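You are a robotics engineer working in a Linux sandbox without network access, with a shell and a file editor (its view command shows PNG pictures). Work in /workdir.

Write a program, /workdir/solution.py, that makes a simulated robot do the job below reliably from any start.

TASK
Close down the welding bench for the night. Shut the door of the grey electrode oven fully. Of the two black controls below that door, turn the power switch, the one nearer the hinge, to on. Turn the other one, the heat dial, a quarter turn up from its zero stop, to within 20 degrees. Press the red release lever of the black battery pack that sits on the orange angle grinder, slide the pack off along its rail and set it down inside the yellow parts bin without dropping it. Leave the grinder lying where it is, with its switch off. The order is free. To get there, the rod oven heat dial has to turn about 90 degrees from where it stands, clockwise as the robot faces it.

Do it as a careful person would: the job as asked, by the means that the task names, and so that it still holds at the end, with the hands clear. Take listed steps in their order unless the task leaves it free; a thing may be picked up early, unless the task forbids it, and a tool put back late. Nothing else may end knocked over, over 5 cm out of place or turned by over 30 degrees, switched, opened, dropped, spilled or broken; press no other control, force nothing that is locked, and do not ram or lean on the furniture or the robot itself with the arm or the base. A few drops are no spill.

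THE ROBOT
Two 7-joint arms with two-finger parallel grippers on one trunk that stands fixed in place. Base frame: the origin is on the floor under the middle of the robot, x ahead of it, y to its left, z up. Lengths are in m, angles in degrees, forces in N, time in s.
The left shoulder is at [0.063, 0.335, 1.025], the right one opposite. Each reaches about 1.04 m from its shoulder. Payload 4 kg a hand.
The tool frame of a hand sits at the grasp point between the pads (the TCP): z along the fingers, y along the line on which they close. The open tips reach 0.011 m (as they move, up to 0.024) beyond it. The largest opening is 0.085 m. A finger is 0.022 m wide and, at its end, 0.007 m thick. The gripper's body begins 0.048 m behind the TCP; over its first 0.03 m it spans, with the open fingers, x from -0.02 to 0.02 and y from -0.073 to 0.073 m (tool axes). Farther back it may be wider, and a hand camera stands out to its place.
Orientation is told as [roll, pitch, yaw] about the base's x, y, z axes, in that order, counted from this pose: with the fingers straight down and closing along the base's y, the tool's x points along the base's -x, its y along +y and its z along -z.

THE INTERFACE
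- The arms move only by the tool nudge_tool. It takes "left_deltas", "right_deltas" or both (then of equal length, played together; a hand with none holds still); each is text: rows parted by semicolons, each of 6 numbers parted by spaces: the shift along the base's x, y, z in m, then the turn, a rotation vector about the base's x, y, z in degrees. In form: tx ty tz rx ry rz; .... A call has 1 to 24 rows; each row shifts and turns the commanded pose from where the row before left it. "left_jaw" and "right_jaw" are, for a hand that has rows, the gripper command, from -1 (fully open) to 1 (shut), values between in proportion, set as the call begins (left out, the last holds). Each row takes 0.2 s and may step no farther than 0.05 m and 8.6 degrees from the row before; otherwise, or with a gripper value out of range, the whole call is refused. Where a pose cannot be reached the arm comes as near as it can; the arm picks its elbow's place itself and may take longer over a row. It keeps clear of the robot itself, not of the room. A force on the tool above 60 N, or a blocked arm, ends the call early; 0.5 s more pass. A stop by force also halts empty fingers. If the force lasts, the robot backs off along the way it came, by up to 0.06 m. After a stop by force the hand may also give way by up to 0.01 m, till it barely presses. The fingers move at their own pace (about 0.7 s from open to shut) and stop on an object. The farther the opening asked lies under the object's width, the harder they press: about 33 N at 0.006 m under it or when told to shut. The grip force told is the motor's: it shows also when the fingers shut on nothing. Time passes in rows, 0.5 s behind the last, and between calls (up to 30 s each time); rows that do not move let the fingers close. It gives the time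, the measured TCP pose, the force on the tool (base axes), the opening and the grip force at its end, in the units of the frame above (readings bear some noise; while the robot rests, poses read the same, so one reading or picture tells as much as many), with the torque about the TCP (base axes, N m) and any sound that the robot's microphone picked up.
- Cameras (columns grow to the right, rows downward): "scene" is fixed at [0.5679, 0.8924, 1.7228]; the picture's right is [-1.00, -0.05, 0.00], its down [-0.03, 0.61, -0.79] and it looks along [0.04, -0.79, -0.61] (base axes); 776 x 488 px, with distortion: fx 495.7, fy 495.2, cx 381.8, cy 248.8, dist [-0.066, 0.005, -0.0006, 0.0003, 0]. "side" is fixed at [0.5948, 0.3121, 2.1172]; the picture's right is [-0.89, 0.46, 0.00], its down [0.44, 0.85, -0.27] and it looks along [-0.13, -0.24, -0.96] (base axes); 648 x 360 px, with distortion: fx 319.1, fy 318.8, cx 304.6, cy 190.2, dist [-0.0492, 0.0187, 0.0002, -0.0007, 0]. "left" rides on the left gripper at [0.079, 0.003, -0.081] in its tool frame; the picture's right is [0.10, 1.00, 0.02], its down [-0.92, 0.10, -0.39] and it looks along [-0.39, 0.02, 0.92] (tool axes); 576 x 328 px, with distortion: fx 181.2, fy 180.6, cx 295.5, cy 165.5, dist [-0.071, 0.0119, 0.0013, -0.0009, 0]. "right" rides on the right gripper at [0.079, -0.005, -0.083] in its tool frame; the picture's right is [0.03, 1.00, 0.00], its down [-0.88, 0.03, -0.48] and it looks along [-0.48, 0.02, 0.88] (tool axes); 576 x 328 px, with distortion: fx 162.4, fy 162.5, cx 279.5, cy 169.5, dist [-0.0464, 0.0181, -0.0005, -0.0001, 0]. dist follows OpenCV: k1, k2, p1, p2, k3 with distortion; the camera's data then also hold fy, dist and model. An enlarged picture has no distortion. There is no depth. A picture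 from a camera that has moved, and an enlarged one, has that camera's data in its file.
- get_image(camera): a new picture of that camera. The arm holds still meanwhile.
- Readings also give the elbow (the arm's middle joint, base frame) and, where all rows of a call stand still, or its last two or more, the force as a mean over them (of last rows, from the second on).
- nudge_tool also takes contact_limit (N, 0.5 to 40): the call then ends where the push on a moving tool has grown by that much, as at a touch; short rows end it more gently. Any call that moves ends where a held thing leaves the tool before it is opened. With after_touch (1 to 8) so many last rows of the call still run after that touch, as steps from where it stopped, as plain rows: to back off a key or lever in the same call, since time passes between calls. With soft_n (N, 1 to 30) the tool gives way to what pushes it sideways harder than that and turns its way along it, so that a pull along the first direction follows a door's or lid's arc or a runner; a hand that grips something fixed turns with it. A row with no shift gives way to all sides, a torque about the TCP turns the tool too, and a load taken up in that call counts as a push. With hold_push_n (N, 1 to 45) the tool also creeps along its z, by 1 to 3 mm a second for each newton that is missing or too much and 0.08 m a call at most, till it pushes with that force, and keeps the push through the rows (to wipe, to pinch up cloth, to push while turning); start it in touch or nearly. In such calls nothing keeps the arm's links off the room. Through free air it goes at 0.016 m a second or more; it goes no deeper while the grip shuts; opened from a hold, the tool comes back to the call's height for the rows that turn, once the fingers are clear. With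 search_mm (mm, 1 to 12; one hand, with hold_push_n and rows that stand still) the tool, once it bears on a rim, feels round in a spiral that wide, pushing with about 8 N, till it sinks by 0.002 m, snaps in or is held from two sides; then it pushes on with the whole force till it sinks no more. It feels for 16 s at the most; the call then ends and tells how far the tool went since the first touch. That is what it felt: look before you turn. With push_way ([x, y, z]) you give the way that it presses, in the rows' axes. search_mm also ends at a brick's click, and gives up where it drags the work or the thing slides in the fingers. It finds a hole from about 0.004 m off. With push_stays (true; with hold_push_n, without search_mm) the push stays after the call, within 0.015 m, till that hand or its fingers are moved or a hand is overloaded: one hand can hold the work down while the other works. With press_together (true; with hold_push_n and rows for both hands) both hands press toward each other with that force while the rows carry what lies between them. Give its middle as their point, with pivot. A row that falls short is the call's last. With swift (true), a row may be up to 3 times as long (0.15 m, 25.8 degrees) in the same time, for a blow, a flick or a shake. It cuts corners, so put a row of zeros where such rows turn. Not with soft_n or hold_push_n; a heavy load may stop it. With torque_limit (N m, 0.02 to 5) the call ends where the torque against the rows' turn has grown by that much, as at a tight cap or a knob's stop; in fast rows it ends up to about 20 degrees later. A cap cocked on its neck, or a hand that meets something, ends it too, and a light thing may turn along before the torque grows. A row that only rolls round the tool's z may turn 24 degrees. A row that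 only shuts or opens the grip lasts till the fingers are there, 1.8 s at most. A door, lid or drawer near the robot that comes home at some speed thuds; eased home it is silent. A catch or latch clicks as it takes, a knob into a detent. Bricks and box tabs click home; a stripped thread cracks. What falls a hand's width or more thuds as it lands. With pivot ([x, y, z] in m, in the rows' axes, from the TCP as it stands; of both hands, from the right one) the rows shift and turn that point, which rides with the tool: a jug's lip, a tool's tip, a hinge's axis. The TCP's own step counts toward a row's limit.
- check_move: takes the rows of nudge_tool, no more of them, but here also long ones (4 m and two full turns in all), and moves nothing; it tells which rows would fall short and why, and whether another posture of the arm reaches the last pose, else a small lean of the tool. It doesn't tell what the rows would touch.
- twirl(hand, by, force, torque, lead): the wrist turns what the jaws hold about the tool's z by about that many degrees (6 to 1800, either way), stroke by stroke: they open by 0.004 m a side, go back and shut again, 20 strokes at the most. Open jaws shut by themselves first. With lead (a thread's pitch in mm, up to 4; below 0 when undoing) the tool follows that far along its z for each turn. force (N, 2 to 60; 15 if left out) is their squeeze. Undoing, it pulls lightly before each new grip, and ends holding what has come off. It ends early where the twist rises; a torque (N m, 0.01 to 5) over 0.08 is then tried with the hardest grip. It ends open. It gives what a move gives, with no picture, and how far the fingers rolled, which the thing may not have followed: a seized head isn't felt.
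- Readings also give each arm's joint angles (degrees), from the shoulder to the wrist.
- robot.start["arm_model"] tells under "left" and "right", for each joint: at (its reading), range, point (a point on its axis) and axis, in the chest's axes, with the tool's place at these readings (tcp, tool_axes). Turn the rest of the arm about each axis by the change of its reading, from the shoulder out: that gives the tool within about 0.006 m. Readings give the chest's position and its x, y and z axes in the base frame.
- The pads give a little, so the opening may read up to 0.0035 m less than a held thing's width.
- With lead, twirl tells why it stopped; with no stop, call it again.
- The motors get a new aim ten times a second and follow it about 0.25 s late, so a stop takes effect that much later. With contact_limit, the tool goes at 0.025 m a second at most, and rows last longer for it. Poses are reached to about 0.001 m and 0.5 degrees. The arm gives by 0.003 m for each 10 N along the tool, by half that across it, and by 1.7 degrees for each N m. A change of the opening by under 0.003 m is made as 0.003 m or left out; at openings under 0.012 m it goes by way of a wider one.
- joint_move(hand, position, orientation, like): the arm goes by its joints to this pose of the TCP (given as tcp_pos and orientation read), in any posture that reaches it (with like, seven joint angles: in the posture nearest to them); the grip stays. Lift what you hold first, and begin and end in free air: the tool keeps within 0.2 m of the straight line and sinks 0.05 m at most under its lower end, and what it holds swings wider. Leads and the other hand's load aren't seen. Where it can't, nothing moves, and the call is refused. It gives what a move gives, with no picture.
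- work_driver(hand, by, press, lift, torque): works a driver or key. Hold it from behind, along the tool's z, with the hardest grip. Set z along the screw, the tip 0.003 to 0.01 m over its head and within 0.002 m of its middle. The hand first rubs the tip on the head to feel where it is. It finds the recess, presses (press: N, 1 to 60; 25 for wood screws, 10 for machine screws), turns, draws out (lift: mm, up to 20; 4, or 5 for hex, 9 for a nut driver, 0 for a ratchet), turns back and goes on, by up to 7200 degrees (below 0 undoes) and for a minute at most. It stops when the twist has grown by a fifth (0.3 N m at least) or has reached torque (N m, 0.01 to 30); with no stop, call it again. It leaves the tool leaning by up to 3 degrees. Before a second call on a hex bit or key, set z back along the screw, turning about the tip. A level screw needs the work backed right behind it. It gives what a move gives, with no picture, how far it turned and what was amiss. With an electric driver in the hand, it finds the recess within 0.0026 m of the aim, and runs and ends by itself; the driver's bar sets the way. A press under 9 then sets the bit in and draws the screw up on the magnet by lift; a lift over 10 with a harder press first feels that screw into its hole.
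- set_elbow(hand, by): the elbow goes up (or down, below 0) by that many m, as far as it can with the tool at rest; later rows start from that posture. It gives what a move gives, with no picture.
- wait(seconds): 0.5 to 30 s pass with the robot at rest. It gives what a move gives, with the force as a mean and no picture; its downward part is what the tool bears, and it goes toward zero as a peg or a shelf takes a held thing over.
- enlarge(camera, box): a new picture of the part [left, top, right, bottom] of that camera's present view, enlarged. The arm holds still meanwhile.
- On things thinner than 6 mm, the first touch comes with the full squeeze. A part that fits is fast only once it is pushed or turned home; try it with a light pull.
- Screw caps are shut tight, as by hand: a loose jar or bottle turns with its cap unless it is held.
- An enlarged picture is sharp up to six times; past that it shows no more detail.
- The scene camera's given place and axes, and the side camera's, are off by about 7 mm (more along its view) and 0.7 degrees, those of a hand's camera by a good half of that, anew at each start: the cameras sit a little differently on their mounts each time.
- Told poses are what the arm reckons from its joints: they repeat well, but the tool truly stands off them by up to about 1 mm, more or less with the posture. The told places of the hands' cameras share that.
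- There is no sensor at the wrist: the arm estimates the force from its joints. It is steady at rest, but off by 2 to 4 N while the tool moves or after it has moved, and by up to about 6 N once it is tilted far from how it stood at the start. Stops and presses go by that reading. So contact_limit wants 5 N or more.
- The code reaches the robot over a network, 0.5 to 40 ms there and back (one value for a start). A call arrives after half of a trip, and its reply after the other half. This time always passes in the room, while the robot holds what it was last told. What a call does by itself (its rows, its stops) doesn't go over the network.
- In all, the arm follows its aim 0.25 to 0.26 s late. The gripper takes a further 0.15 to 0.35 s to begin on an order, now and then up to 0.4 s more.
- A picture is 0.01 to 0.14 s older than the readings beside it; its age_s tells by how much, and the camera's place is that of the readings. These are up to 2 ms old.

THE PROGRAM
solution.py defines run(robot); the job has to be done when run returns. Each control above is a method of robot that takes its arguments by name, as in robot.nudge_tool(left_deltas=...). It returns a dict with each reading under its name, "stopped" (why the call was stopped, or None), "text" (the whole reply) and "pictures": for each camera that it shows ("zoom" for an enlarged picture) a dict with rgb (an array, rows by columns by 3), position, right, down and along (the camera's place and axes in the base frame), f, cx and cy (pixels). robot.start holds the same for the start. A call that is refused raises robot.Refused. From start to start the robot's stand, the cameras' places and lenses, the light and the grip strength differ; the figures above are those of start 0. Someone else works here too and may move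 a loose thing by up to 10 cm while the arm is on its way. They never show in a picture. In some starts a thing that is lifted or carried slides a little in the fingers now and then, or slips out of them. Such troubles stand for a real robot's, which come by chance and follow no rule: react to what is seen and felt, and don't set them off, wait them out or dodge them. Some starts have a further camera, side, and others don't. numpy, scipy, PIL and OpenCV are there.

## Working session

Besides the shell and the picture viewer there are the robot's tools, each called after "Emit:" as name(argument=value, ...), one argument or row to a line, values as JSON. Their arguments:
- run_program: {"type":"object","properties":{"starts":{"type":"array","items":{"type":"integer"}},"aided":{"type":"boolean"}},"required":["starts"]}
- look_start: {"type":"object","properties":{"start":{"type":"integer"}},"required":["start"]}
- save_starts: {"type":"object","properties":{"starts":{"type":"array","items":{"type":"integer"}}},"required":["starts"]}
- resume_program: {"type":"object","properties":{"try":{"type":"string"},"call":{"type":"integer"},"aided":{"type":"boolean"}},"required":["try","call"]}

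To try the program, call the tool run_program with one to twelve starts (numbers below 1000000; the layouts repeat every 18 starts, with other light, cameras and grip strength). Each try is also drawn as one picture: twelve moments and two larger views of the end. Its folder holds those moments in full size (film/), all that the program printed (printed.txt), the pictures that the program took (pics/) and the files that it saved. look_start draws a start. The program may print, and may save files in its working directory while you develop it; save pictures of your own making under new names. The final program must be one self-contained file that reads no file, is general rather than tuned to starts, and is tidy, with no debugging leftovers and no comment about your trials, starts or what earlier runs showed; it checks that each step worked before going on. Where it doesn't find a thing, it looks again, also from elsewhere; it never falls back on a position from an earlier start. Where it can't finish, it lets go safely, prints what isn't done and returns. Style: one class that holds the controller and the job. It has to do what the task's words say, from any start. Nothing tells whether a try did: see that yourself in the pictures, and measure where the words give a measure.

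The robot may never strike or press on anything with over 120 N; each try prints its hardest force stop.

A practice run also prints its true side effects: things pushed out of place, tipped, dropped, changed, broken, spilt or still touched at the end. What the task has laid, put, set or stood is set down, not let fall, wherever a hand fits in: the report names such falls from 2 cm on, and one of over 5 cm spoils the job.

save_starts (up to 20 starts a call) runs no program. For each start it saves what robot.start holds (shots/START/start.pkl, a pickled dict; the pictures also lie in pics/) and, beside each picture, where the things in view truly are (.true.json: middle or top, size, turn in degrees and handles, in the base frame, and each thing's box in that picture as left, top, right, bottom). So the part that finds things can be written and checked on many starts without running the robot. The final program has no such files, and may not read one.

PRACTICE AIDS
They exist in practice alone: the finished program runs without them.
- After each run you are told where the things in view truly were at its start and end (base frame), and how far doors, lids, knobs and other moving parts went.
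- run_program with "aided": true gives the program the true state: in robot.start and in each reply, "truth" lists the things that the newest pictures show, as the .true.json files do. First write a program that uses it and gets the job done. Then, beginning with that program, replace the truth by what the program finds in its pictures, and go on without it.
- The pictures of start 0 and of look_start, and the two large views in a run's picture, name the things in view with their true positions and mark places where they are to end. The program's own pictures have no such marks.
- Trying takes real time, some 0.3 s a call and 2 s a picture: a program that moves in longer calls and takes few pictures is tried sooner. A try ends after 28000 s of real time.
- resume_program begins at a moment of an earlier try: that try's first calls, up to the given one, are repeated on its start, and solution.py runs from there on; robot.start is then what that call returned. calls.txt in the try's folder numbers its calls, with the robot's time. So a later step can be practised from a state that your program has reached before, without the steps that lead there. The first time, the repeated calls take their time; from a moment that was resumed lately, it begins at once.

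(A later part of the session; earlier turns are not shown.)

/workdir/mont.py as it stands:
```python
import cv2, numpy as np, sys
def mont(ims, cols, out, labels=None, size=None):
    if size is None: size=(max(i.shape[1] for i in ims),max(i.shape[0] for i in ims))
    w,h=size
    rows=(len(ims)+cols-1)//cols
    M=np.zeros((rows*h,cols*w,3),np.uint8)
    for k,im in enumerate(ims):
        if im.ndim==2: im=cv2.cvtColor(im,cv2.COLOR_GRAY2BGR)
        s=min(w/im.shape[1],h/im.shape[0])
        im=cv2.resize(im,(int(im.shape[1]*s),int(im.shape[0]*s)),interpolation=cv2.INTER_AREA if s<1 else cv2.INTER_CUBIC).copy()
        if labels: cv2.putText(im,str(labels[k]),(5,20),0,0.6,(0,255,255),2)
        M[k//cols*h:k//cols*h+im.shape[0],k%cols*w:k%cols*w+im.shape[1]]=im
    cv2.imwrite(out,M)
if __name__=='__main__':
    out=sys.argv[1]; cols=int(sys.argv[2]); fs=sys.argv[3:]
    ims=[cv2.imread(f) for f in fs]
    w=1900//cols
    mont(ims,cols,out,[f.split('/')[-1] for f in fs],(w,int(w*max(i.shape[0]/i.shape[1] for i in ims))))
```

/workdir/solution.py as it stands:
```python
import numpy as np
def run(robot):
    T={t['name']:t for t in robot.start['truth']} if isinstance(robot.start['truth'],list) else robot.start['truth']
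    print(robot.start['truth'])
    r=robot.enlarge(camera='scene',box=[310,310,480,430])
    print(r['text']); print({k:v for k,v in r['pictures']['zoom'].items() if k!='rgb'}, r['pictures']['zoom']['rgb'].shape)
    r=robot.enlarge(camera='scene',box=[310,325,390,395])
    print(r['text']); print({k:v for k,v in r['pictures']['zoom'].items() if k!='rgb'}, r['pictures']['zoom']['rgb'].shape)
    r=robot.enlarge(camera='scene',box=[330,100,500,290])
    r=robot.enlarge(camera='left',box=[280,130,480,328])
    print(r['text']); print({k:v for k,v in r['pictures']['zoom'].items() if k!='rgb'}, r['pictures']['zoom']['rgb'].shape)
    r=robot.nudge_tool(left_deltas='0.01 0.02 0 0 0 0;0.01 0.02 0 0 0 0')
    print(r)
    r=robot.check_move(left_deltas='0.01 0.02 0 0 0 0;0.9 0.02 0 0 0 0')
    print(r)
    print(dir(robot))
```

View /workdir/tmp/a.png

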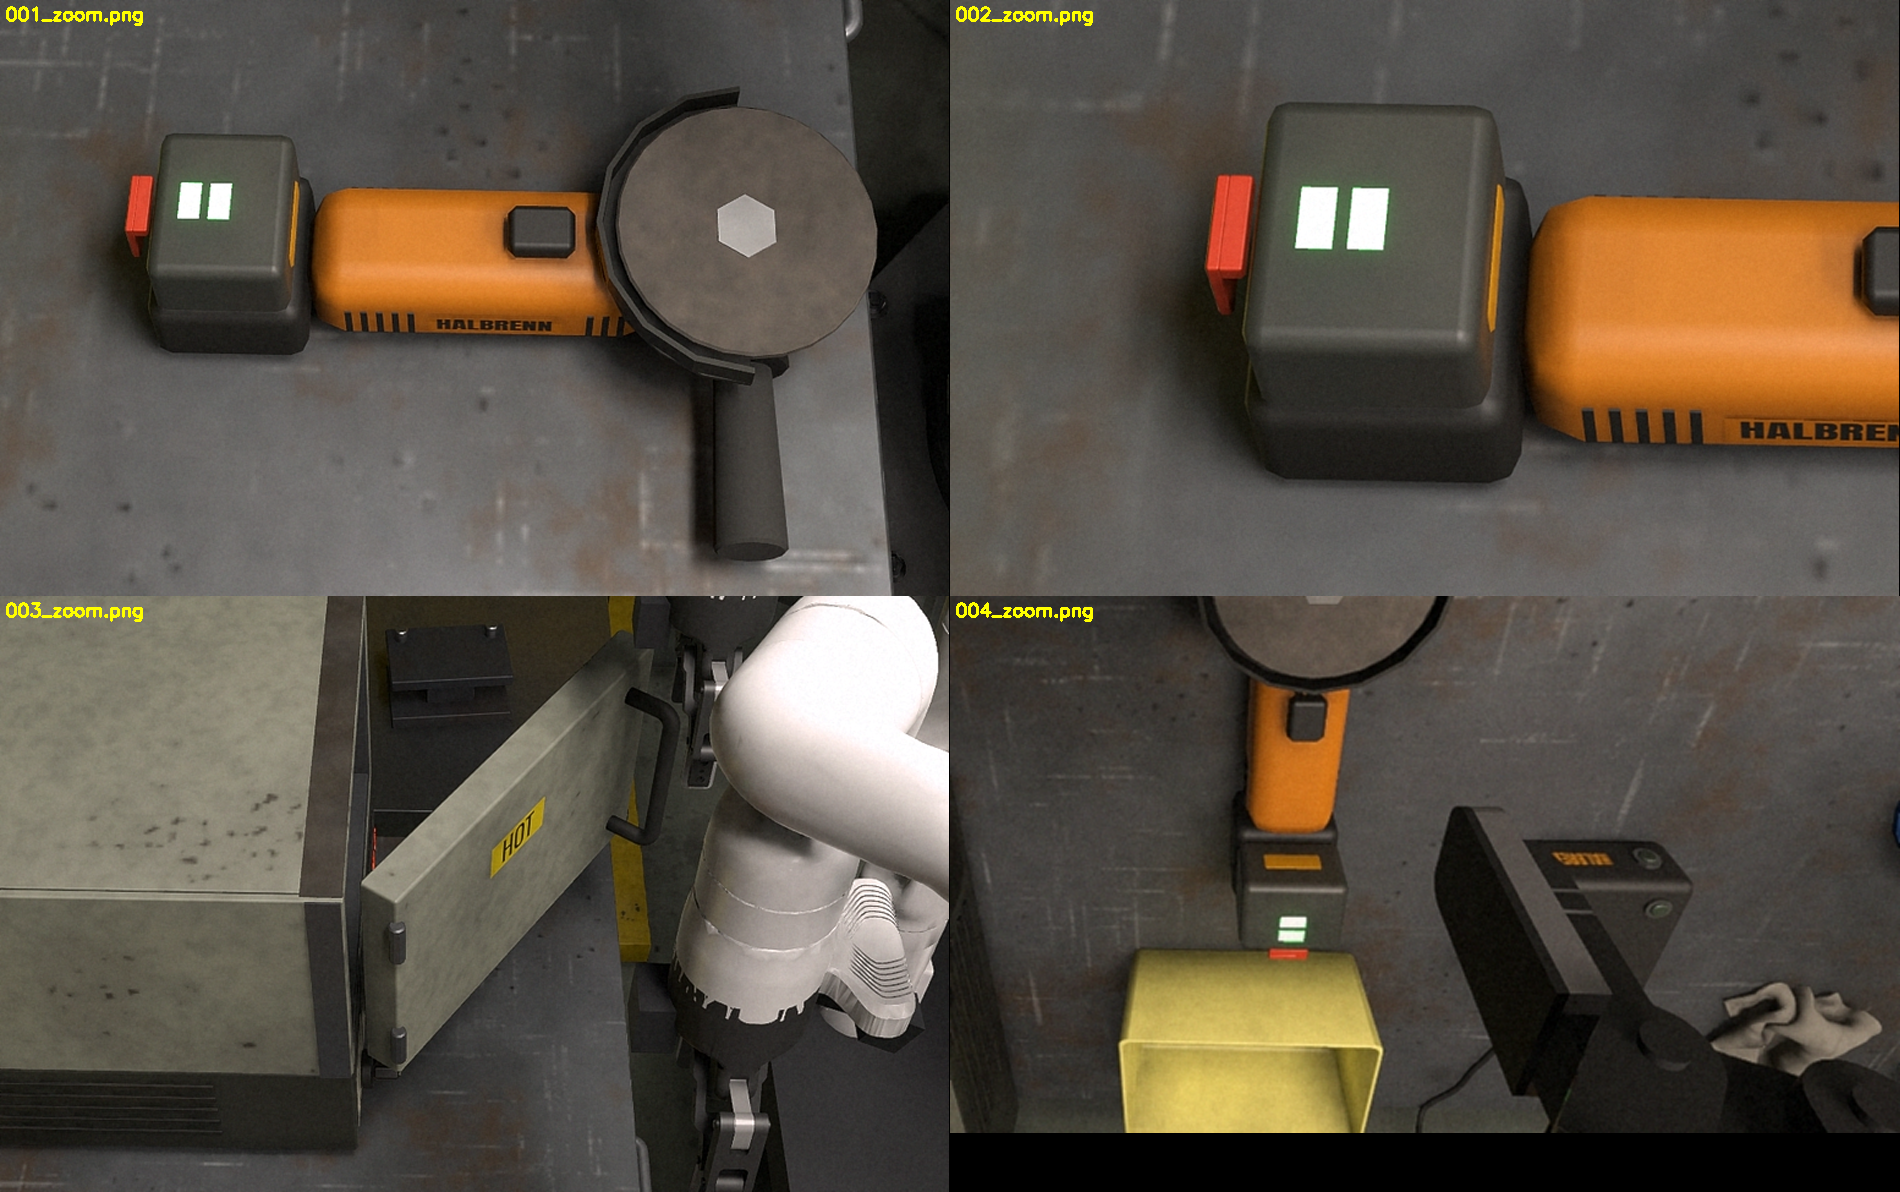

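```bash
cd /workdir; cat > base.py <<'E'
import numpy as np, cv2
from scipy.spatial.transform import Rotation as Rot
from scipy.optimize import least_squares
np.set_printoptions(precision=4,suppress=True,linewidth=200)
DOWN=np.diag([-1.,1.,-1.])
def rot(axis,deg):
    a=np.array({'x':(1,0,0),'y':(0,1,0),'z':(0,0,1)}[axis] if isinstance(axis,str) else axis,float)
    return Rot.from_rotvec(a/np.linalg.norm(a)*np.radians(deg)).as_matrix()
def unit(v):
    v=np.array(v,float); return v/np.linalg.norm(v)
def frame(z,x):
    z=unit(z); x=np.array(x,float); x=unit(x-z*(x@z)); return np.column_stack([x,np.cross(z,x),z])
def rpy(R): return Rot.from_matrix(R@DOWN).as_euler('xyz',degrees=True)
class Arm:
    def __init__(s,m,chest):
        s.at=np.array(m['at']); s.rng=np.array(m['range']); s.pt=np.array(m['point'])+chest; s.ax=np.array([unit(a) for a in m['axis']])
        s.tcp=np.array(m['tcp'])+chest; s.R=np.array(m['tool_axes']).T
    def fk(s,q,full=False):
        R=np.eye(3); t=np.zeros(3); P=[];A=[]
        Rs=Rot.from_rotvec(s.ax*np.radians(np.array(q)-s.at)[:,None]).as_matrix()
        for i in range(7):
            P.append(R@s.pt[i]+t); A.append(R@s.ax[i])
            t=t+R@(s.pt[i]-Rs[i]@s.pt[i]); R=R@Rs[i]
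        if full: return R@s.tcp+t,R@s.R,np.array(P),np.array(A)
        return R@s.tcp+t,R@s.R
    def ik(s,p,R,q0,it=100):
        q=np.array(q0,float)
        for k in range(it):
            pp,RR,P,A=s.fk(q,True)
            e=np.r_[p-pp,0.3*Rot.from_matrix(R@RR.T).as_rotvec()]
            if np.linalg.norm(e)<1e-4: break
            J=np.vstack([np.cross(A,pp-P).T,0.3*A.T])
            free=np.ones(7,bool)
            for _ in range(3):
                Jf=J*free
                dq=np.degrees(Jf.T@np.linalg.solve(Jf@Jf.T+1e-4*np.eye(6),e))
                bad=((q>=s.rng[:,1]-1e-6)&(dq>0))|((q<=s.rng[:,0]+1e-6)&(dq<0))
                if not bad.any(): break
                free&=~bad
            dq*=min(1,15/max(1e-9,abs(dq).max()))
            q=np.clip(q+dq,s.rng[:,0],s.rng[:,1])
        return q,np.linalg.norm(e)
class Dev:
    def __init__(s,robot):
        s.r=robot; s.s=dict(robot.start)
    def truth(s):
        return {t['name']:t for t in s.s['truth']}
    def pose(s,h):
        return np.array(s.s[h+'_tcp_pos']),Rot.from_euler('xyz',s.s[h+'_orientation'],degrees=True).as_matrix()@DOWN
    def call(s,name,h=None,**k):
        r=getattr(s.r,name)(**k); s.s.update(r)
        if h:
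            known=('time','left_','right_','chest','left joints allow','right joints allow')
            extra=[l for l in r['text'].split('\n') if not l.startswith(known)]
            print(name,h,'t',r.get('time'),'p',r.get(h+'_tcp_pos'),'o',r.get(h+'_orientation'),'F',r.get(h+'_wrist_force'),'T',r.get(h+'_torque'),'gap',r.get(h+'_finger_gap'),r.get(h+'_grip_force'),'q',r.get(h+'_joint angles'),'STOP' if r['stopped'] else '',r['stopped'] or '',extra or '')
        return r
    def rows(s,h,p,R=None,step=0.04,turn=8,start=None):
        p0,R0=start or s.pose(h)
        if R is None: R=R0
        d=np.array(p)-p0; w=Rot.from_matrix(R@R0.T).as_rotvec(degrees=True)
        n=int(max(1,np.ceil(np.linalg.norm(d)/step),np.ceil(np.linalg.norm(w)/turn)))
        return [np.r_[d,w]/n]*n
    def play(s,h,rows,jaw=None,**k):
        for i in range(0,len(rows),24):
            a={h+'_deltas':';'.join(' '.join('%.5f'%x for x in r) for r in rows[i:i+24])}
            if jaw is not None: a[h+'_jaw']=float(np.clip(1-2*jaw/0.085,-1,1))
            r=s.call('nudge_tool',h,**a,**k)
            if r['stopped']: break
        return r
    def go(s,h,p,R=None,step=0.04,turn=8,**k):
        return s.play(h,s.rows(h,p,R,step,turn),**k)
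    def jaw(s,h,gap): return s.play(h,[np.zeros(6)],jaw=gap)
    def jm(s,h,p,R,like=None):
        k={} if like is None else {'like':[float(x) for x in like]}
        return s.call('joint_move',h,hand=h,position=[float(x) for x in p],orientation=[float(x) for x in rpy(R)],**k)
    def pic(s,c): return s.call('get_image',camera=c)['pictures'][c]
    def zoom(s,c,p,rad,pic=None):
        pic=pic or s.pic(c)
        d=np.array(p)-pic['position']; z=d@pic['along']
        x,y=d@pic['right']/z,d@pic['down']/z; r2=x*x+y*y; k=1+pic['dist'][0]*r2+pic['dist'][1]*r2*r2
        u,v=pic['f']*x*k+pic['cx'],pic['f']*y*k+pic['cy']; r=pic['f']*rad/z
        H,W=pic['rgb'].shape[:2]
        try: return s.call('enlarge',camera=c,box=[int(max(0,u-r)),int(max(0,v-r)),int(min(W,u+r)),int(min(H,v+r))])['pictures']['zoom']
        except s.r.Refused as e: print('zoom refused',e)
E
cat > e1.py <<'E'
def run(robot):
    d=Dev(robot); T=d.truth()
    ax=T['angle grinder switch']['axis']; B=rot('z',np.degrees(np.arctan2(-ax[1],-ax[0])))
    O=np.array(T['rod oven door']['pivot']); O[2]=T['parts bin']['foot_top_z'][0]
    W=lambda *p: O+B@np.array(p)
    pack=W(.095,.24,.073)
    h='left'
    d.go(h,W(-.05,.25,.30),B@rot('z',-90)@DOWN)
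    d.go(h,W(.095,.25,.22),B@rot('z',-90)@DOWN)
    d.zoom(h,pack,.06)
    d.go(h,W(.095,.38,.16),B@rot('z',-90)@DOWN)
    d.zoom(h,pack,.06)
    d.go(h,W(.19,.35,.12),B@rot('z',-135)@DOWN)
    d.zoom(h,pack,.06)
    d.go(h,W(.19,.24,.13),B@rot('z',-180)@DOWN)
    d.zoom(h,pack,.06)
    d.go(h,W(.19,.24,.06),B@rot('z',-180)@DOWN)
    d.zoom(h,pack,.06)
    d.go(h,W(.19,.24,.2),B@rot('z',-180)@DOWN)
    d.go(h,W(-.10,.20,.2),B@rot('z',-60)@DOWN)
    d.go(h,W(-.10,.10,.06),B@rot('z',-60)@rot('y',-20)@DOWN)
    p=d.pic(h)
    d.zoom(h,W(.02,-.09,.06),.08,p)
    d.zoom(h,W(.02,-.05,.06),.04,p)
E
cat base.py e1.py > solution.py
```

```text
(no output)
```

Emit:
run_program(
  starts=[0],
  aided=true,
)

```text
start 0: the program ran to its end; ended at 10 s after 22 calls; force stops 0; side effects: none; picture: runs/003_start0/film.png
truly, at the start (base frame, m): rod oven door middle [0.498, -0.078, 1.125], turned to 41.9 degrees (shut 0.0, open 110.0); rod oven power switch middle [0.614, 0.019, 0.964], turned to -0.0 degrees (shut 0.0, open 90.0); rod oven heat dial middle [0.619, -0.061, 0.964], turned to -0.0 degrees (shut 0.0, open 120.0); angle grinder middle [0.556, 0.335, 0.945], turned -176.0 degrees; battery pack middle [0.67, 0.313, 0.977], turned -176.0 degrees; parts bin middle [0.886, 0.307, 0.949], turned -176.0 degrees; grinding disc middle [0.441, 0.298, 0.981], turned to 0.0 degrees (shut 0.0, open 360.0); angle grinder switch middle [0.531, 0.304, 0.973], slid to 0.0 (shut 0.0, open 0.012)
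truly, at the end (base frame, m): rod oven door middle [0.498, -0.078, 1.125], turned to 41.9 degrees (shut 0.0, open 110.0); rod oven power switch middle [0.614, 0.019, 0.964], turned to -0.0 degrees (shut 0.0, open 90.0); rod oven heat dial middle [0.619, -0.061, 0.964], turned to -0.0 degrees (shut 0.0, open 120.0); angle grinder middle [0.556, 0.335, 0.945], turned -176.0 degrees; battery pack middle [0.67, 0.313, 0.977], turned -176.0 degrees; parts bin middle [0.886, 0.307, 0.949], turned -176.0 degrees; grinding disc middle [0.441, 0.298, 0.981], turned to 0.0 degrees (shut 0.0, open 360.0); angle grinder switch middle [0.531, 0.304, 0.973], slid to 0.0 (shut 0.0, open 0.012); welding bench fourth drawer middle [0.558, 0.051, 0.786], slid to 0.0 (shut 0.0, open 0.34); first battery pack release middle [0.708, 0.315, 0.984], turned to -0.0 degrees (shut 0.0, open 14.0)
truly, parts that move: rod oven door turns from 0 (shut) to 110 (open) degrees: 41.9 at the start, 41.9 to 41.9 on the way, 41.9 at the end; rod oven power switch turns from 0 (shut) to 90 (open) degrees: -0 at the start, -0 to -0 on the way, -0 at the end; rod oven heat dial turns from 0 (shut) to 120 (open) degrees: -0 at the start, -0 to -0 on the way, -0 at the end; grinding disc turns from 0 (shut) to 360 (open) degrees: 0 at the start, 0 to 0 on the way, 0 at the end; angle grinder switch slides from 0 (shut) to 12 (open) mm: 0 at the start, 0 to 0 on the way, 0 at the end; first battery pack release turns from 0 (shut) to 14 (open) degrees: -0 at the start, -0 to -0 on the way, -0 at the end; welding bench fourth drawer slides from 0 (shut) to 340 (open) mm: 0 at the start, 0 to 0 on the way, 0 at the end
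of reach, approached as far as the arm can: row 6 (row 6: joint 6, 7 at its end (1 is at the shoulder); short by 0.009 m and 3.0 degrees)']
nudge_tool left t 3.6 p [0.437, 0.2391, 1.2149] o [0.0, -0.2, -44.5] F [1.9, -0.1, 0.7] T [0.14, 0.32, -0.02] gap 0.0851 0.1 q [-28.5, 34.7, -97.3, 60.7, 39.6, 117.5, 175.2]   ['left hand out of reach, approached as far as the arm can: row 1 (row 1: joint 6, 7 at its end (1 is at the shoulder); short by 0.034 m and 5.0 degrees)']
nudge_tool left t 4.3 p [0.4428, 0.2443, 1.2095] o [0.3, -0.6, -45.5] F [0.5, 0.2, 0.8] T [0.0, 0.11, -0.05] gap 0.0851 0.0 q [-29.2, 36.4, -99.9, 61.7, 42.0, 117.5, 175.3]   ['left hand out of reach, approached as far as the arm can: row 1 (row 1: joint 6, 7 at its end (1 is at the shoulder); short by 0.029 m and 4.0 degrees)']
nudge_tool left t 5.1 p [0.4444, 0.2452, 1.2074] o [0.0, -1.0, -45.9] F [0.4, -0.9, 0.0] T [0.09, 0.04, 0.08] gap 0.0851 0.1 q [-29.8, 36.8, -100.3, 62.0, 42.0, 117.1, 175.8]   ['left hand out of reach, approached as far as the arm can: row 1 (row 1: joint 6, 7 at its end (1 is at the shoulder); short by 0.034 m and 7.0 degrees)']
nudge_tool left t 5.8 p [0.4455, 0.2457, 1.2063] o [0.0, -1.0, -46.5] F [0.5, -0.3, 0.3] T [-0.01, -0.07, 0.05] gap 0.0851 0.1 q [-29.5, 37.6, -101.4, 62.1, 43.0, 117.5, 175.6]   ['left hand out of reach, approached as far as the arm can: row 1 (row 1: joint 6, 7 at its end (1 is at the shoulder); short by 0.021 m and 7.0 degrees)']
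nudge_tool left t 6.6 p [0.447, 0.2453, 1.2027] o [0.3, -1.2, -47.4] F [1.1, -0.2, 0.3] T [0.03, 0.07, -0.08] gap 0.0851 0.1 q [-29.6, 38.5, -102.9, 63.1, 44.2, 117.4, 175.4]   ['left hand out of reach, approached as far as the arm can: row 1 (row 1: joint 6, 7 at its end (1 is at the shoulder); short by 0.021 m and 7.0 degrees)']
nudge_tool left t 7.4 p [0.4475, 0.2447, 1.2016] o [0.3, -1.3, -47.8] F [0.4, 1.0, 0.7] T [-0.15, -0.03, -0.07] gap 0.0851 0.0 q [-29.6, 38.6, -103.0, 63.3, 44.3, 117.2, 175.7]   ['left hand out of reach, approached as far as the arm can: row 1 (row 1: joint 6, 7 at its end (1 is at the shoulder); short by 0.019 m and 7.0 degrees)']
nudge_tool left t 8.5 p [0.4784, 0.26, 1.1046] o [-0.1, 0.0, -55.8] F [0.3, -0.2, 1.5] T [-0.12, -0.01, -0.05] gap 0.0851 0.1 q [-30.2, 53.3, -110.0, 76.4, 55.5, 114.1, 175.4]   
nudge_tool left t 10.0 p [0.4851, 0.1601, 0.9643] o [0.5, -20.0, -56.0] F [0.3, 1.2, -0.3] T [-0.25, 0.03, -0.09] gap 0.0851 0.0 q [-33.2, 66.3, -108.4, 106.8, 70.2, 81.2, 156.1]
```

```bash
cd /workdir; python3 mont.py tmp/a.png 2 $(ls runs/003_start0/pics/*.png | tail -3)
cat > e1.py <<'E'
def run(robot):
    d=Dev(robot); T=d.truth()
    ax=T['angle grinder switch']['axis']; B=rot('z',np.degrees(np.arctan2(-ax[1],-ax[0])))
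    O=np.array(T['rod oven door']['pivot']); O[2]=T['parts bin']['foot_top_z'][0]
    W=lambda *p: O+B@np.array(p)
    pack=W(.095,.24,.063)
    h='left'
    d.go(h,W(-.05,.25,.25),B@rot('z',90)@DOWN)
    d.go(h,W(.095,.25,.18),B@rot('z',90)@DOWN)
    d.zoom(h,pack,.06)
    d.go(h,W(.095,.16,.10),B@rot('z',90)@DOWN)
    d.zoom(h,pack,.06)
    d.go(h,W(.095,.20,.16),B@rot('z',90)@DOWN)
    d.go(h,W(.19,.24,.13),B@rot('z',180)@DOWN)
    d.zoom(h,pack,.06)
    d.go(h,W(.175,.24,.065),B@rot('z',180)@DOWN)
    d.zoom(h,pack,.06)
    d.go(h,W(.175,.24,.13),B@rot('z',180)@DOWN)
    d.go(h,W(.15,.32,.13),B@rot('z',235)@DOWN)
    d.go(h,W(.15,.32,.06),B@rot('z',235)@DOWN)
    d.zoom(h,pack,.06)
    d.go(h,W(.095,.34,.06),B@rot('z',270)@DOWN)
    d.go(h,W(.095,.33,.035),B@rot('z',270)@rot('y',-25)@DOWN)
    d.zoom(h,pack,.06)
E
cat base.py e1.py > solution.py
```

```text
(no output)
```

Emit:
run_program(
  starts=[0],
  aided=true,
)

```text
start 0: the program ran to its end; ended at 19 s after 23 calls; force stops 0; side effects: none; picture: runs/004_start0/film.png
truly, at the start (base frame, m): rod oven door middle [0.498, -0.078, 1.125], turned to 41.9 degrees (shut 0.0, open 110.0); rod oven power switch middle [0.614, 0.019, 0.964], turned to -0.0 degrees (shut 0.0, open 90.0); rod oven heat dial middle [0.619, -0.061, 0.964], turned to -0.0 degrees (shut 0.0, open 120.0); angle grinder middle [0.556, 0.335, 0.945], turned -176.0 degrees; battery pack middle [0.67, 0.313, 0.977], turned -176.0 degrees; parts bin middle [0.886, 0.307, 0.949], turned -176.0 degrees; grinding disc middle [0.441, 0.298, 0.981], turned to 0.0 degrees (shut 0.0, open 360.0); angle grinder switch middle [0.531, 0.304, 0.973], slid to 0.0 (shut 0.0, open 0.012)
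truly, at the end (base frame, m): rod oven door middle [0.498, -0.078, 1.125], turned to 41.9 degrees (shut 0.0, open 110.0); rod oven power switch middle [0.614, 0.019, 0.964], turned to -0.0 degrees (shut 0.0, open 90.0); rod oven heat dial middle [0.619, -0.061, 0.964], turned to -0.0 degrees (shut 0.0, open 120.0); angle grinder middle [0.556, 0.335, 0.945], turned -176.0 degrees; battery pack middle [0.67, 0.313, 0.977], turned -176.0 degrees; parts bin middle [0.886, 0.307, 0.949], turned -176.0 degrees; first battery pack release middle [0.708, 0.315, 0.984], turned to -0.0 degrees (shut 0.0, open 14.0); battery charger middle [0.732, 0.548, 0.929], turned -86.0 degrees; angle grinder switch middle [0.531, 0.304, 0.973], slid to 0.0 (shut 0.0, open 0.012); grinding disc middle [0.441, 0.298, 0.981], turned to 0.0 degrees (shut 0.0, open 360.0); welding bench third drawer middle [0.521, 0.612, 0.786], slid to 0.0 (shut 0.0, open 0.34); battery charger cord middle [0.97, 0.528, 0.942]; welding bench fourth drawer middle [0.558, 0.051, 0.786], slid to 0.0 (shut 0.0, open 0.34); battery charger plug middle [1.058, 0.509, 1.104], turned -86.0 degrees; shop rag middle [0.89, 0.775, 0.917], its own corners [[0.817, 0.815, 0.905], [0.84, 0.729, 0.908], [0.921, 0.681, 0.911], [0.969, 0.82, 0.907]], 45% lying open
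truly, parts that move: rod oven door turns from 0 (shut) to 110 (open) degrees: 41.9 at the start, 41.9 to 41.9 on the way, 41.9 at the end; rod oven power switch turns from 0 (shut) to 90 (open) degrees: -0 at the start, -0 to -0 on the way, -0 at the end; rod oven heat dial turns from 0 (shut) to 120 (open) degrees: -0 at the start, -0 to -0 on the way, -0 at the end; grinding disc turns from 0 (shut) to 360 (open) degrees: 0 at the start, 0 to 0 on the way, 0 at the end; angle grinder switch slides from 0 (shut) to 12 (open) mm: 0 at the start, 0 to 0 on the way, 0 at the end; first battery pack release turns from 0 (shut) to 14 (open) degrees: -0 at the start, -0 to -0 on the way, -0 at the end; welding bench fourth drawer slides from 0 (shut) to 340 (open) mm: 0 at the start, 0 to 0 on the way, 0 at the end; welding bench third drawer slides from 0 (shut) to 340 (open) mm: 0 at the start, 0 to 0 on the way, 0 at the end
nudge_tool left t 3.1 p [0.5253, 0.3134, 1.154] o [-0.1, 0.1, 94.1] F [-0.4, -0.7, -0.2] T [0.07, -0.24, -0.08] gap 0.0851 0.1 q [13.7, 21.7, 20.4, 60.4, -7.6, 99.0, 90.0]   
nudge_tool left t 4.8 p [0.6685, 0.3232, 1.0832] o [0.2, 0.1, 94.0] F [0.8, -0.6, 0.4] T [-0.05, 0.02, 0.11] gap 0.0851 0.1 q [5.6, 46.6, 20.4, 29.6, -15.2, 105.4, 90.6]   
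nudge_tool left t 6.1 p [0.6761, 0.2333, 1.0045] o [-0.1, -0.1, 94.1] F [0.5, -0.5, 0.6] T [-0.01, 0.08, 0.09] gap 0.0851 0.0 q [15.4, 47.5, 19.4, 42.7, -14.0, 91.4, 83.5]   
nudge_tool left t 7.1 p [0.6726, 0.2723, 1.0645] o [0.0, 0.0, 93.9] F [1.1, -0.9, -0.6] T [0.11, 0.03, -0.05] gap 0.0851 0.1 q [10.3, 46.9, 18.7, 32.4, -13.9, 101.9, 85.9]   
nudge_tool left t 8.8 p [0.7122, 0.2926, 1.052] o [-0.1, -0.2, 131.8] F [0.4, -0.7, 1.3] T [-0.01, -0.08, 0.05] gap 0.0851 0.0 q [3.7, 61.7, 20.9, 1.9, -20.3, 116.7, 45.4]   ['left hand out of reach, approached as far as the arm can: row 6 (row 6: joint 4, 6 at its end (1 is at the shoulder); short by 0.009 m and 7.0 degrees)']
nudge_tool left t 10.9 p [0.7495, 0.3188, 0.9684] o [0.0, -0.1, -175.9] F [0.9, 0.2, 0.2] T [-0.11, 0.17, -0.01] gap 0.0851 0.0 q [1.7, 67.9, 25.9, 3.9, -25.2, 108.6, -4.0]   
nudge_tool left t 12.5 p [0.7485, 0.3183, 0.9768] o [0.0, 0.4, -176.0] F [0.6, 0.1, 0.1] T [0.05, 0.05, 0.01] gap 0.0851 0.1 q [1.9, 67.0, 25.9, 4.6, -25.1, 108.6, -3.8]   ['left hand out of reach, approached as far as the arm can: row 1 (row 1: joint 4 at its end (1 is at the shoulder); short by 0.025 m and 0.0 degrees)']
nudge_tool left t 14.5 p [0.7191, 0.3967, 1.0344] o [0.1, 0.0, -120.9] F [0.9, 0.4, 0.3] T [-0.01, -0.05, -0.11] gap 0.0851 0.0 q [-4.9, 62.3, 27.5, 4.0, -26.7, 114.1, -52.2]   
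nudge_tool left t 15.9 p [0.719, 0.3964, 0.9638] o [0.0, 0.0, -121.1] F [1.3, -0.8, 0.1] T [0.03, -0.01, 0.0] gap 0.0851 0.0 q [2.0, 56.8, 31.6, 32.8, -26.1, 94.3, -44.4]   
nudge_tool left t 17.4 p [0.6637, 0.413, 0.9641] o [0.0, -0.3, -86.0] F [1.4, 1.6, -0.1] T [-0.25, 0.11, -0.05] gap 0.0851 0.0 q [7.2, 48.0, 38.2, 54.5, -27.7, 85.2, -70.8]   
nudge_tool left t 18.7 p [0.6638, 0.4029, 0.9387] o [-0.3, -24.8, -85.8] F [-0.2, -0.6, 2.6] T [0.15, -0.03, -0.03] gap 0.0851 0.0 q [-8.2, 51.5, 26.9, 54.1, -43.3, 90.2, -61.7]
```

View /workdir/tmp/a.png

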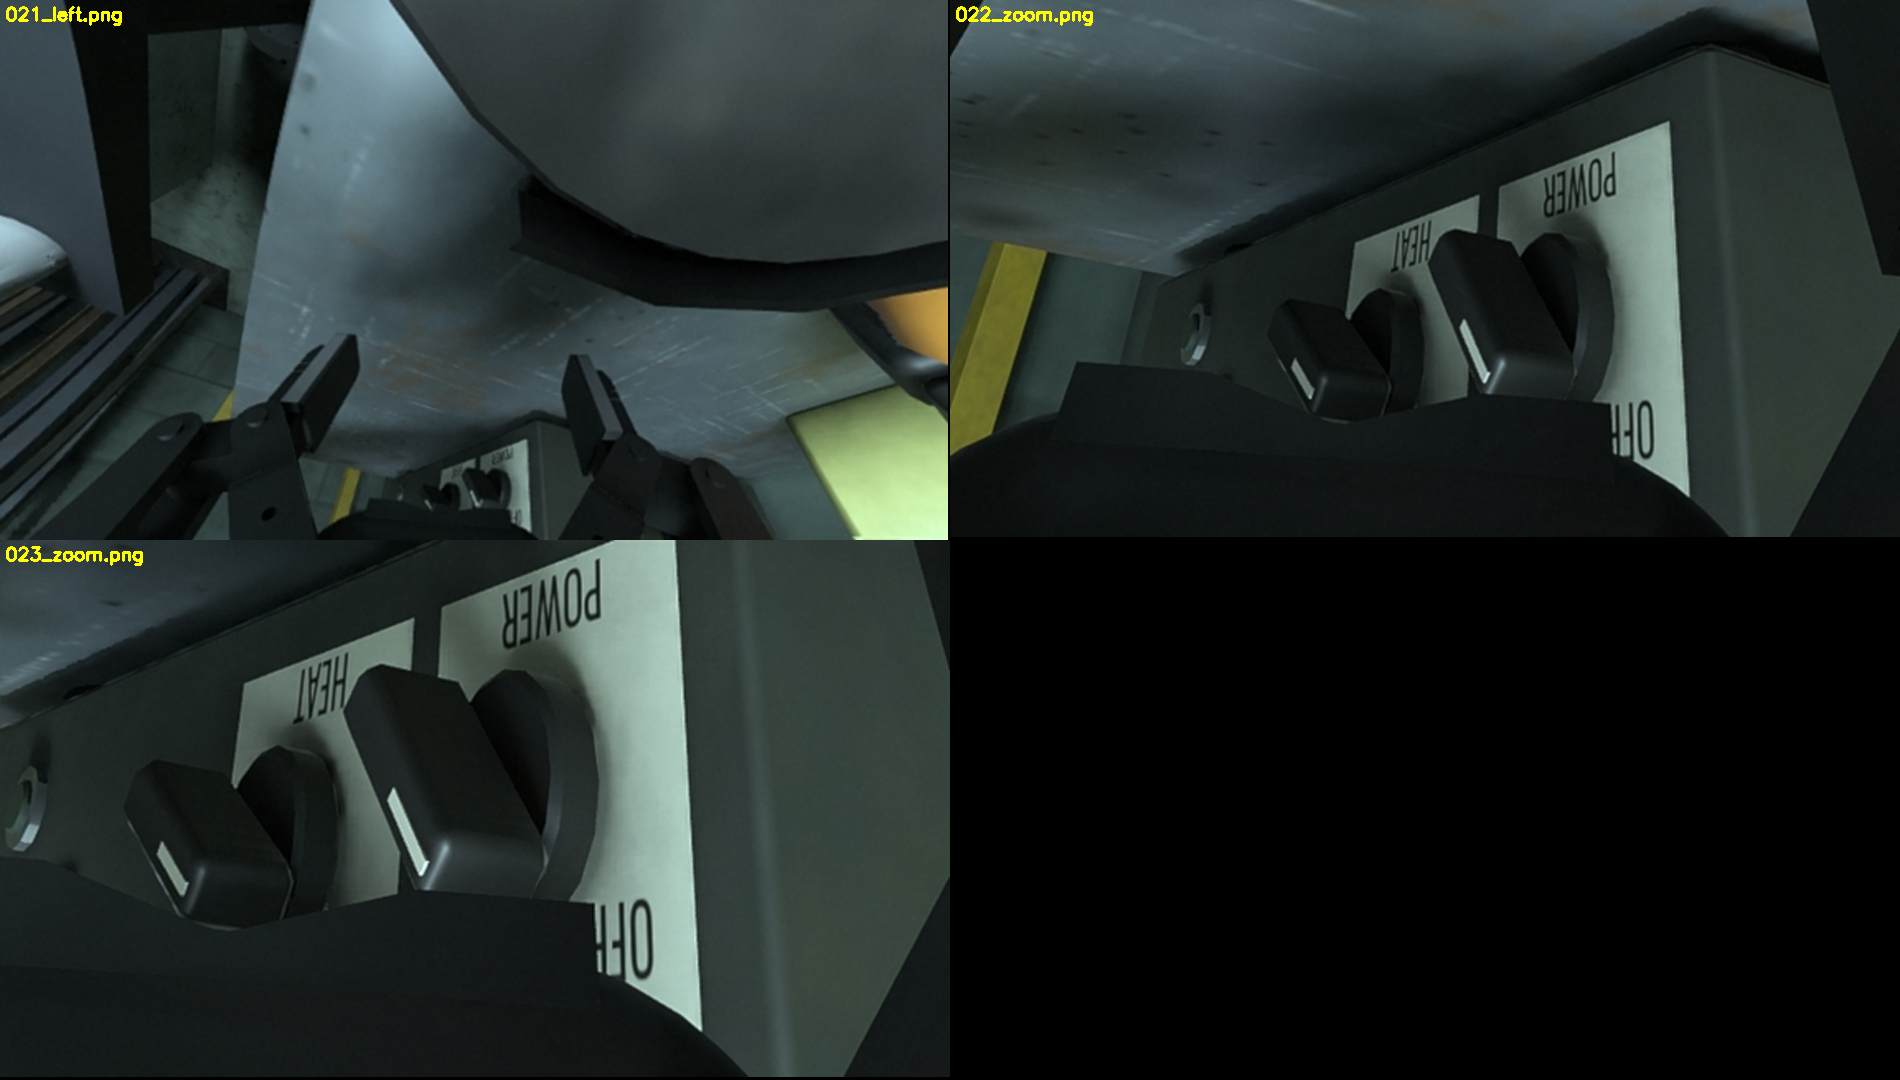

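```bash
cd /workdir; python3 mont.py tmp/a.png 2 $(ls runs/004_start0/pics/*zoom*.png); python3 -c "
import cv2,numpy as np
a=cv2.imread('tmp/a.png'); cv2.imwrite('tmp/a.png',cv2.resize((255*(a/255.)**0.6).astype('uint8'),None,fx=.85,fy=.85))"
```

```text
(no output)
```

View /workdir/tmp/a.png

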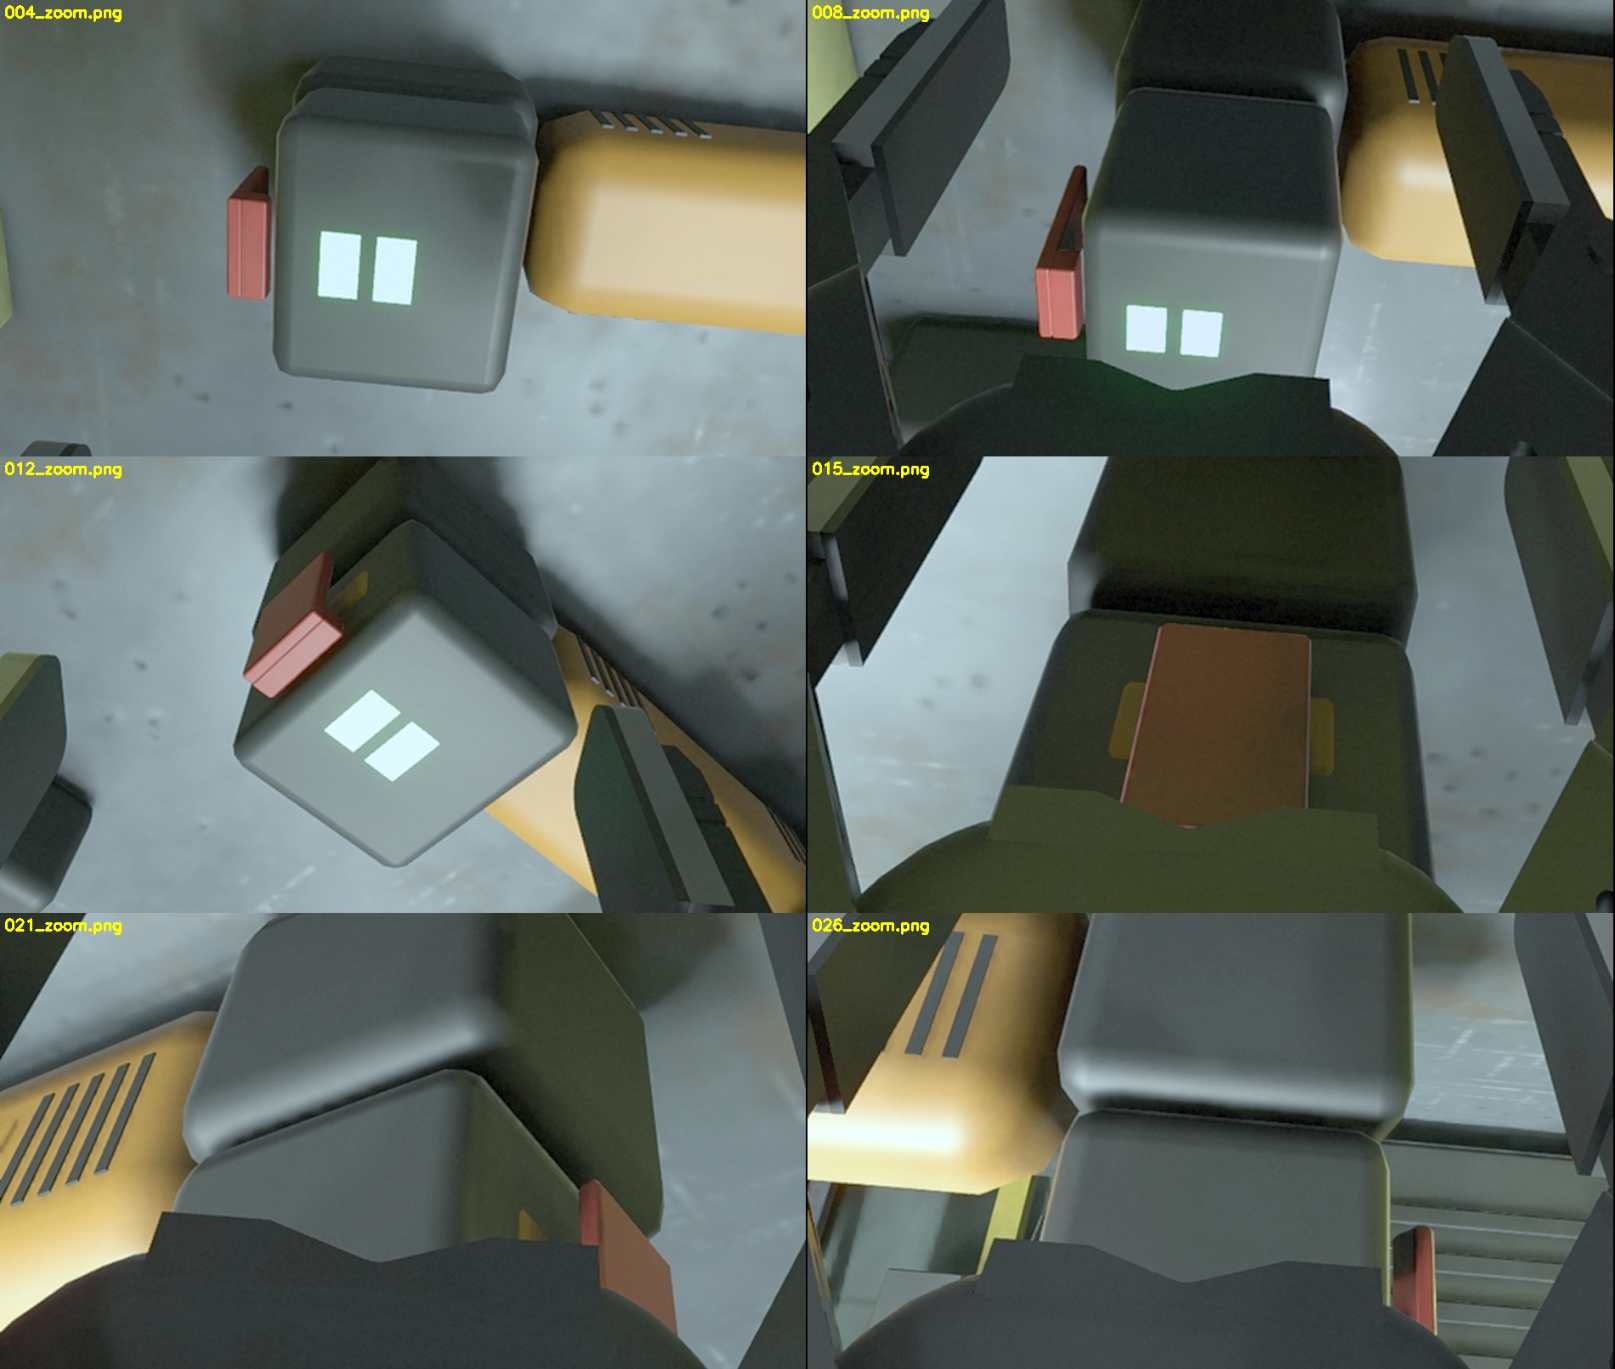

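```bash
cd /workdir; 
cat > e1.py <<'E'
def run(robot):
    d=Dev(robot); T=d.truth()
    ax=T['angle grinder switch']['axis']; B=rot('z',np.degrees(np.arctan2(-ax[1],-ax[0])))
    O=np.array(T['rod oven door']['pivot']); O[2]=T['parts bin']['foot_top_z'][0]
    W=lambda *p: O+B@np.array(p)
    pack=np.array(T['battery pack']['centre'])
    def show():
        p=d.pic('scene'); d.zoom('scene',pack,.08,p); T=d.truth(); d.pic('left'); T.update(d.truth())
        for k in ('battery pack','angle grinder','first battery pack release'):
            t=T.get(k,{}); print('    ',k,t.get('centre'),t.get('yaw'),t.get('tilt'),t.get('now'))
    h='left'
    R=B@rot('z',90)@rot('y',35)@DOWN
    g=pack+B@np.array([.005,0,0])
    d.go(h,W(-.05,.25,.25),B@rot('z',90)@DOWN)
    d.go(h,g-R[:,2]*.08,R)
    d.go(h,g,R,step=.02)
    show()
    d.jaw(h,0)
    show()
    for v in ((0,0,1),(0,1,0),(0,-1,0),(1,0,0)):
        d.go(h,g+B@np.array(v)*.006,R,step=.002,contact_limit=12)
        show()
        d.go(h,g,R,step=.002)
E
cat base.py e1.py > solution.py
```

```text
(no output)
```

Emit:
run_program(
  starts=[1],
  aided=true,
)

```text
start 1: the program ran to its end; ended at 19 s after 30 calls; force stops 0; side effects: pack is still touched; pack release is still touched; picture: runs/005_start1/film.png
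truly, at the start (base frame, m): rod oven door middle [0.448, -0.175, 1.122], turned to 35.0 degrees (shut 0.0, open 110.0); rod oven power switch middle [0.552, -0.074, 0.962], turned to -0.0 degrees (shut 0.0, open 90.0); rod oven heat dial middle [0.553, -0.154, 0.962], turned to -0.0 degrees (shut 0.0, open 120.0); angle grinder middle [0.512, 0.245, 0.942], turned -179.0 degrees; battery pack middle [0.625, 0.217, 0.974], turned -179.0 degrees; parts bin middle [0.84, 0.199, 0.946], turned -179.0 degrees; grinding disc middle [0.395, 0.214, 0.978], turned to 0.0 degrees (shut 0.0, open 360.0); angle grinder switch middle [0.485, 0.215, 0.97], slid to 0.0 (shut 0.0, open 0.012); first battery pack release middle [0.662, 0.217, 0.982], turned to -0.0 degrees (shut 0.0, open 14.0)
truly, at the end (base frame, m): rod oven door middle [0.448, -0.175, 1.122], turned to 35.0 degrees (shut 0.0, open 110.0); rod oven power switch middle [0.552, -0.074, 0.962], turned to -0.0 degrees (shut 0.0, open 90.0); rod oven heat dial middle [0.553, -0.154, 0.962], turned to -0.0 degrees (shut 0.0, open 120.0); angle grinder middle [0.513, 0.244, 0.942], turned -180.0 degrees; battery pack middle [0.626, 0.215, 0.974], turned -180.0 degrees; parts bin middle [0.84, 0.199, 0.946], turned -179.0 degrees; first battery pack release middle [0.663, 0.215, 0.982], turned to 2.9 degrees (shut 0.0, open 14.0); angle grinder switch middle [0.486, 0.214, 0.97], slid to 0.0 (shut 0.0, open 0.012); grinding disc middle [0.396, 0.214, 0.978], turned to -0.0 degrees (shut 0.0, open 360.0); battery charger middle [0.699, 0.448, 0.926], turned -89.0 degrees; welding bench fourth drawer middle [0.498, -0.038, 0.783], slid to 0.0 (shut 0.0, open 0.34); battery charger cord middle [0.936, 0.415, 0.94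]; welding bench third drawer middle [0.492, 0.524, 0.783], slid to 0.0 (shut 0.0, open 0.34)
truly, parts that move: rod oven door turns from 0 (shut) to 110 (open) degrees: 35 at the start, 35 to 35 on the way, 35 at the end; rod oven power switch turns from 0 (shut) to 90 (open) degrees: -0 at the start, -0 to -0 on the way, -0 at the end; rod oven heat dial turns from 0 (shut) to 120 (open) degrees: -0 at the start, -0 to -0 on the way, -0 at the end; grinding disc turns from 0 (shut) to 360 (open) degrees: 0 at the start, 0 to 0 on the way, -0 at the end; angle grinder switch slides from 0 (shut) to 12 (open) mm: 0 at the start, 0 to 0 on the way, 0 at the end; first battery pack release turns from 0 (shut) to 14 (open) degrees: -0 at the start, -0 to 3.1 on the way, 2.9 at the end; welding bench third drawer slides from 0 (shut) to 340 (open) mm: 0 at the start, 0 to 0 on the way, 0 at the end; welding bench fourth drawer slides from 0 (shut) to 340 (open) mm: 0 at the start, 0 to 0 on the way, 0 at the end
 [-3.7, 1.9, 0.5] T [0.0, 0.15, 0.25] gap 0.0716 35.0 q [-1.7, 41.7, 9.6, 67.6, -41.2, 81.3, 109.3] STOP stopped in row 3 (left hand): the force on the tool changed by as much as was asked; the commanded pose now lies on the row's line, as far along as the tool got ["stopped in row 3 (left hand): the force on the tool changed by as much as was asked; the commanded pose now lies on the row's line, as far along as the tool got"]
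     battery pack [0.626, 0.214, 0.974] -180.0 0 None
     angle grinder [0.513, 0.244, 0.942] -180.0 0 None
     first battery pack release [0.663, 0.214, 0.982] None None 2.8
nudge_tool left t 13.4 p [0.6303, 0.2176, 0.9823] o [0.9, 35.0, 90.5] F [0.0, -0.1, 13.5] T [0.42, 1.51, -1.05] gap 0.0716 35.3 q [-1.9, 41.8, 9.4, 67.6, -41.2, 81.3, 109.3]   
nudge_tool left t 14.7 p [0.6305, 0.2175, 0.9823] o [0.9, 34.8, 90.5] F [-1.4, -1.1, -1.3] T [-0.02, -0.1, -0.06] gap 0.0716 35.2 q [-1.9, 41.8, 9.2, 67.5, -40.9, 81.3, 109.1] STOP stopped in row 4 (left hand): the force on the tool changed by as much as was asked; the commanded pose now lies on the row's line, as far along as the tool got ["stopped in row 4 (left hand): the force on the tool changed by as much as was asked; the commanded pose now lies on the row's line, as far along as the tool got"]
     battery pack [0.626, 0.214, 0.974] -180.0 0 None
     angle grinder [0.513, 0.244, 0.942] -180.0 0 None
     first battery pack release [0.663, 0.214, 0.982] None None 2.9
nudge_tool left t 16.4 p [0.6304, 0.2179, 0.9822] o [1.0, 35.0, 90.6] F [-0.6, 0.3, 11.9] T [0.12, 0.55, -0.67] gap 0.0713 34.9 q [-2.0, 41.8, 9.1, 67.5, -41.0, 81.3, 109.1]   
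nudge_tool left t 17.5 p [0.6304, 0.2182, 0.9822] o [1.1, 35.0, 90.7] F [-2.0, 0.3, 3.1] T [0.51, 0.2, 0.05] gap 0.0713 34.9 q [-2.2, 41.8, 8.9, 67.5, -40.8, 81.3, 109.0] STOP stopped in row 3 (left hand): the force on the tool changed by as much as was asked; the commanded pose now lies on the row's line, as far along as the tool got ["stopped in row 3 (left hand): the force on the tool changed by as much as was asked; the commanded pose now lies on the row's line, as far along as the tool got"]
     battery pack [0.626, 0.215, 0.974] -180.0 0 None
     angle grinder [0.513, 0.244, 0.942] -180.0 0 None
     first battery pack release [0.663, 0.215, 0.982] None None 3.1
nudge_tool left t 19.1 p [0.6303, 0.2186, 0.982] o [1.0, 35.1, 90.8] F [-2.2, 1.3, 10.8] T [-0.06, -0.2, 0.1] gap 0.0713 34.9 q [-2.3, 41.8, 8.8, 67.6, -40.9, 81.2, 109.0]
```

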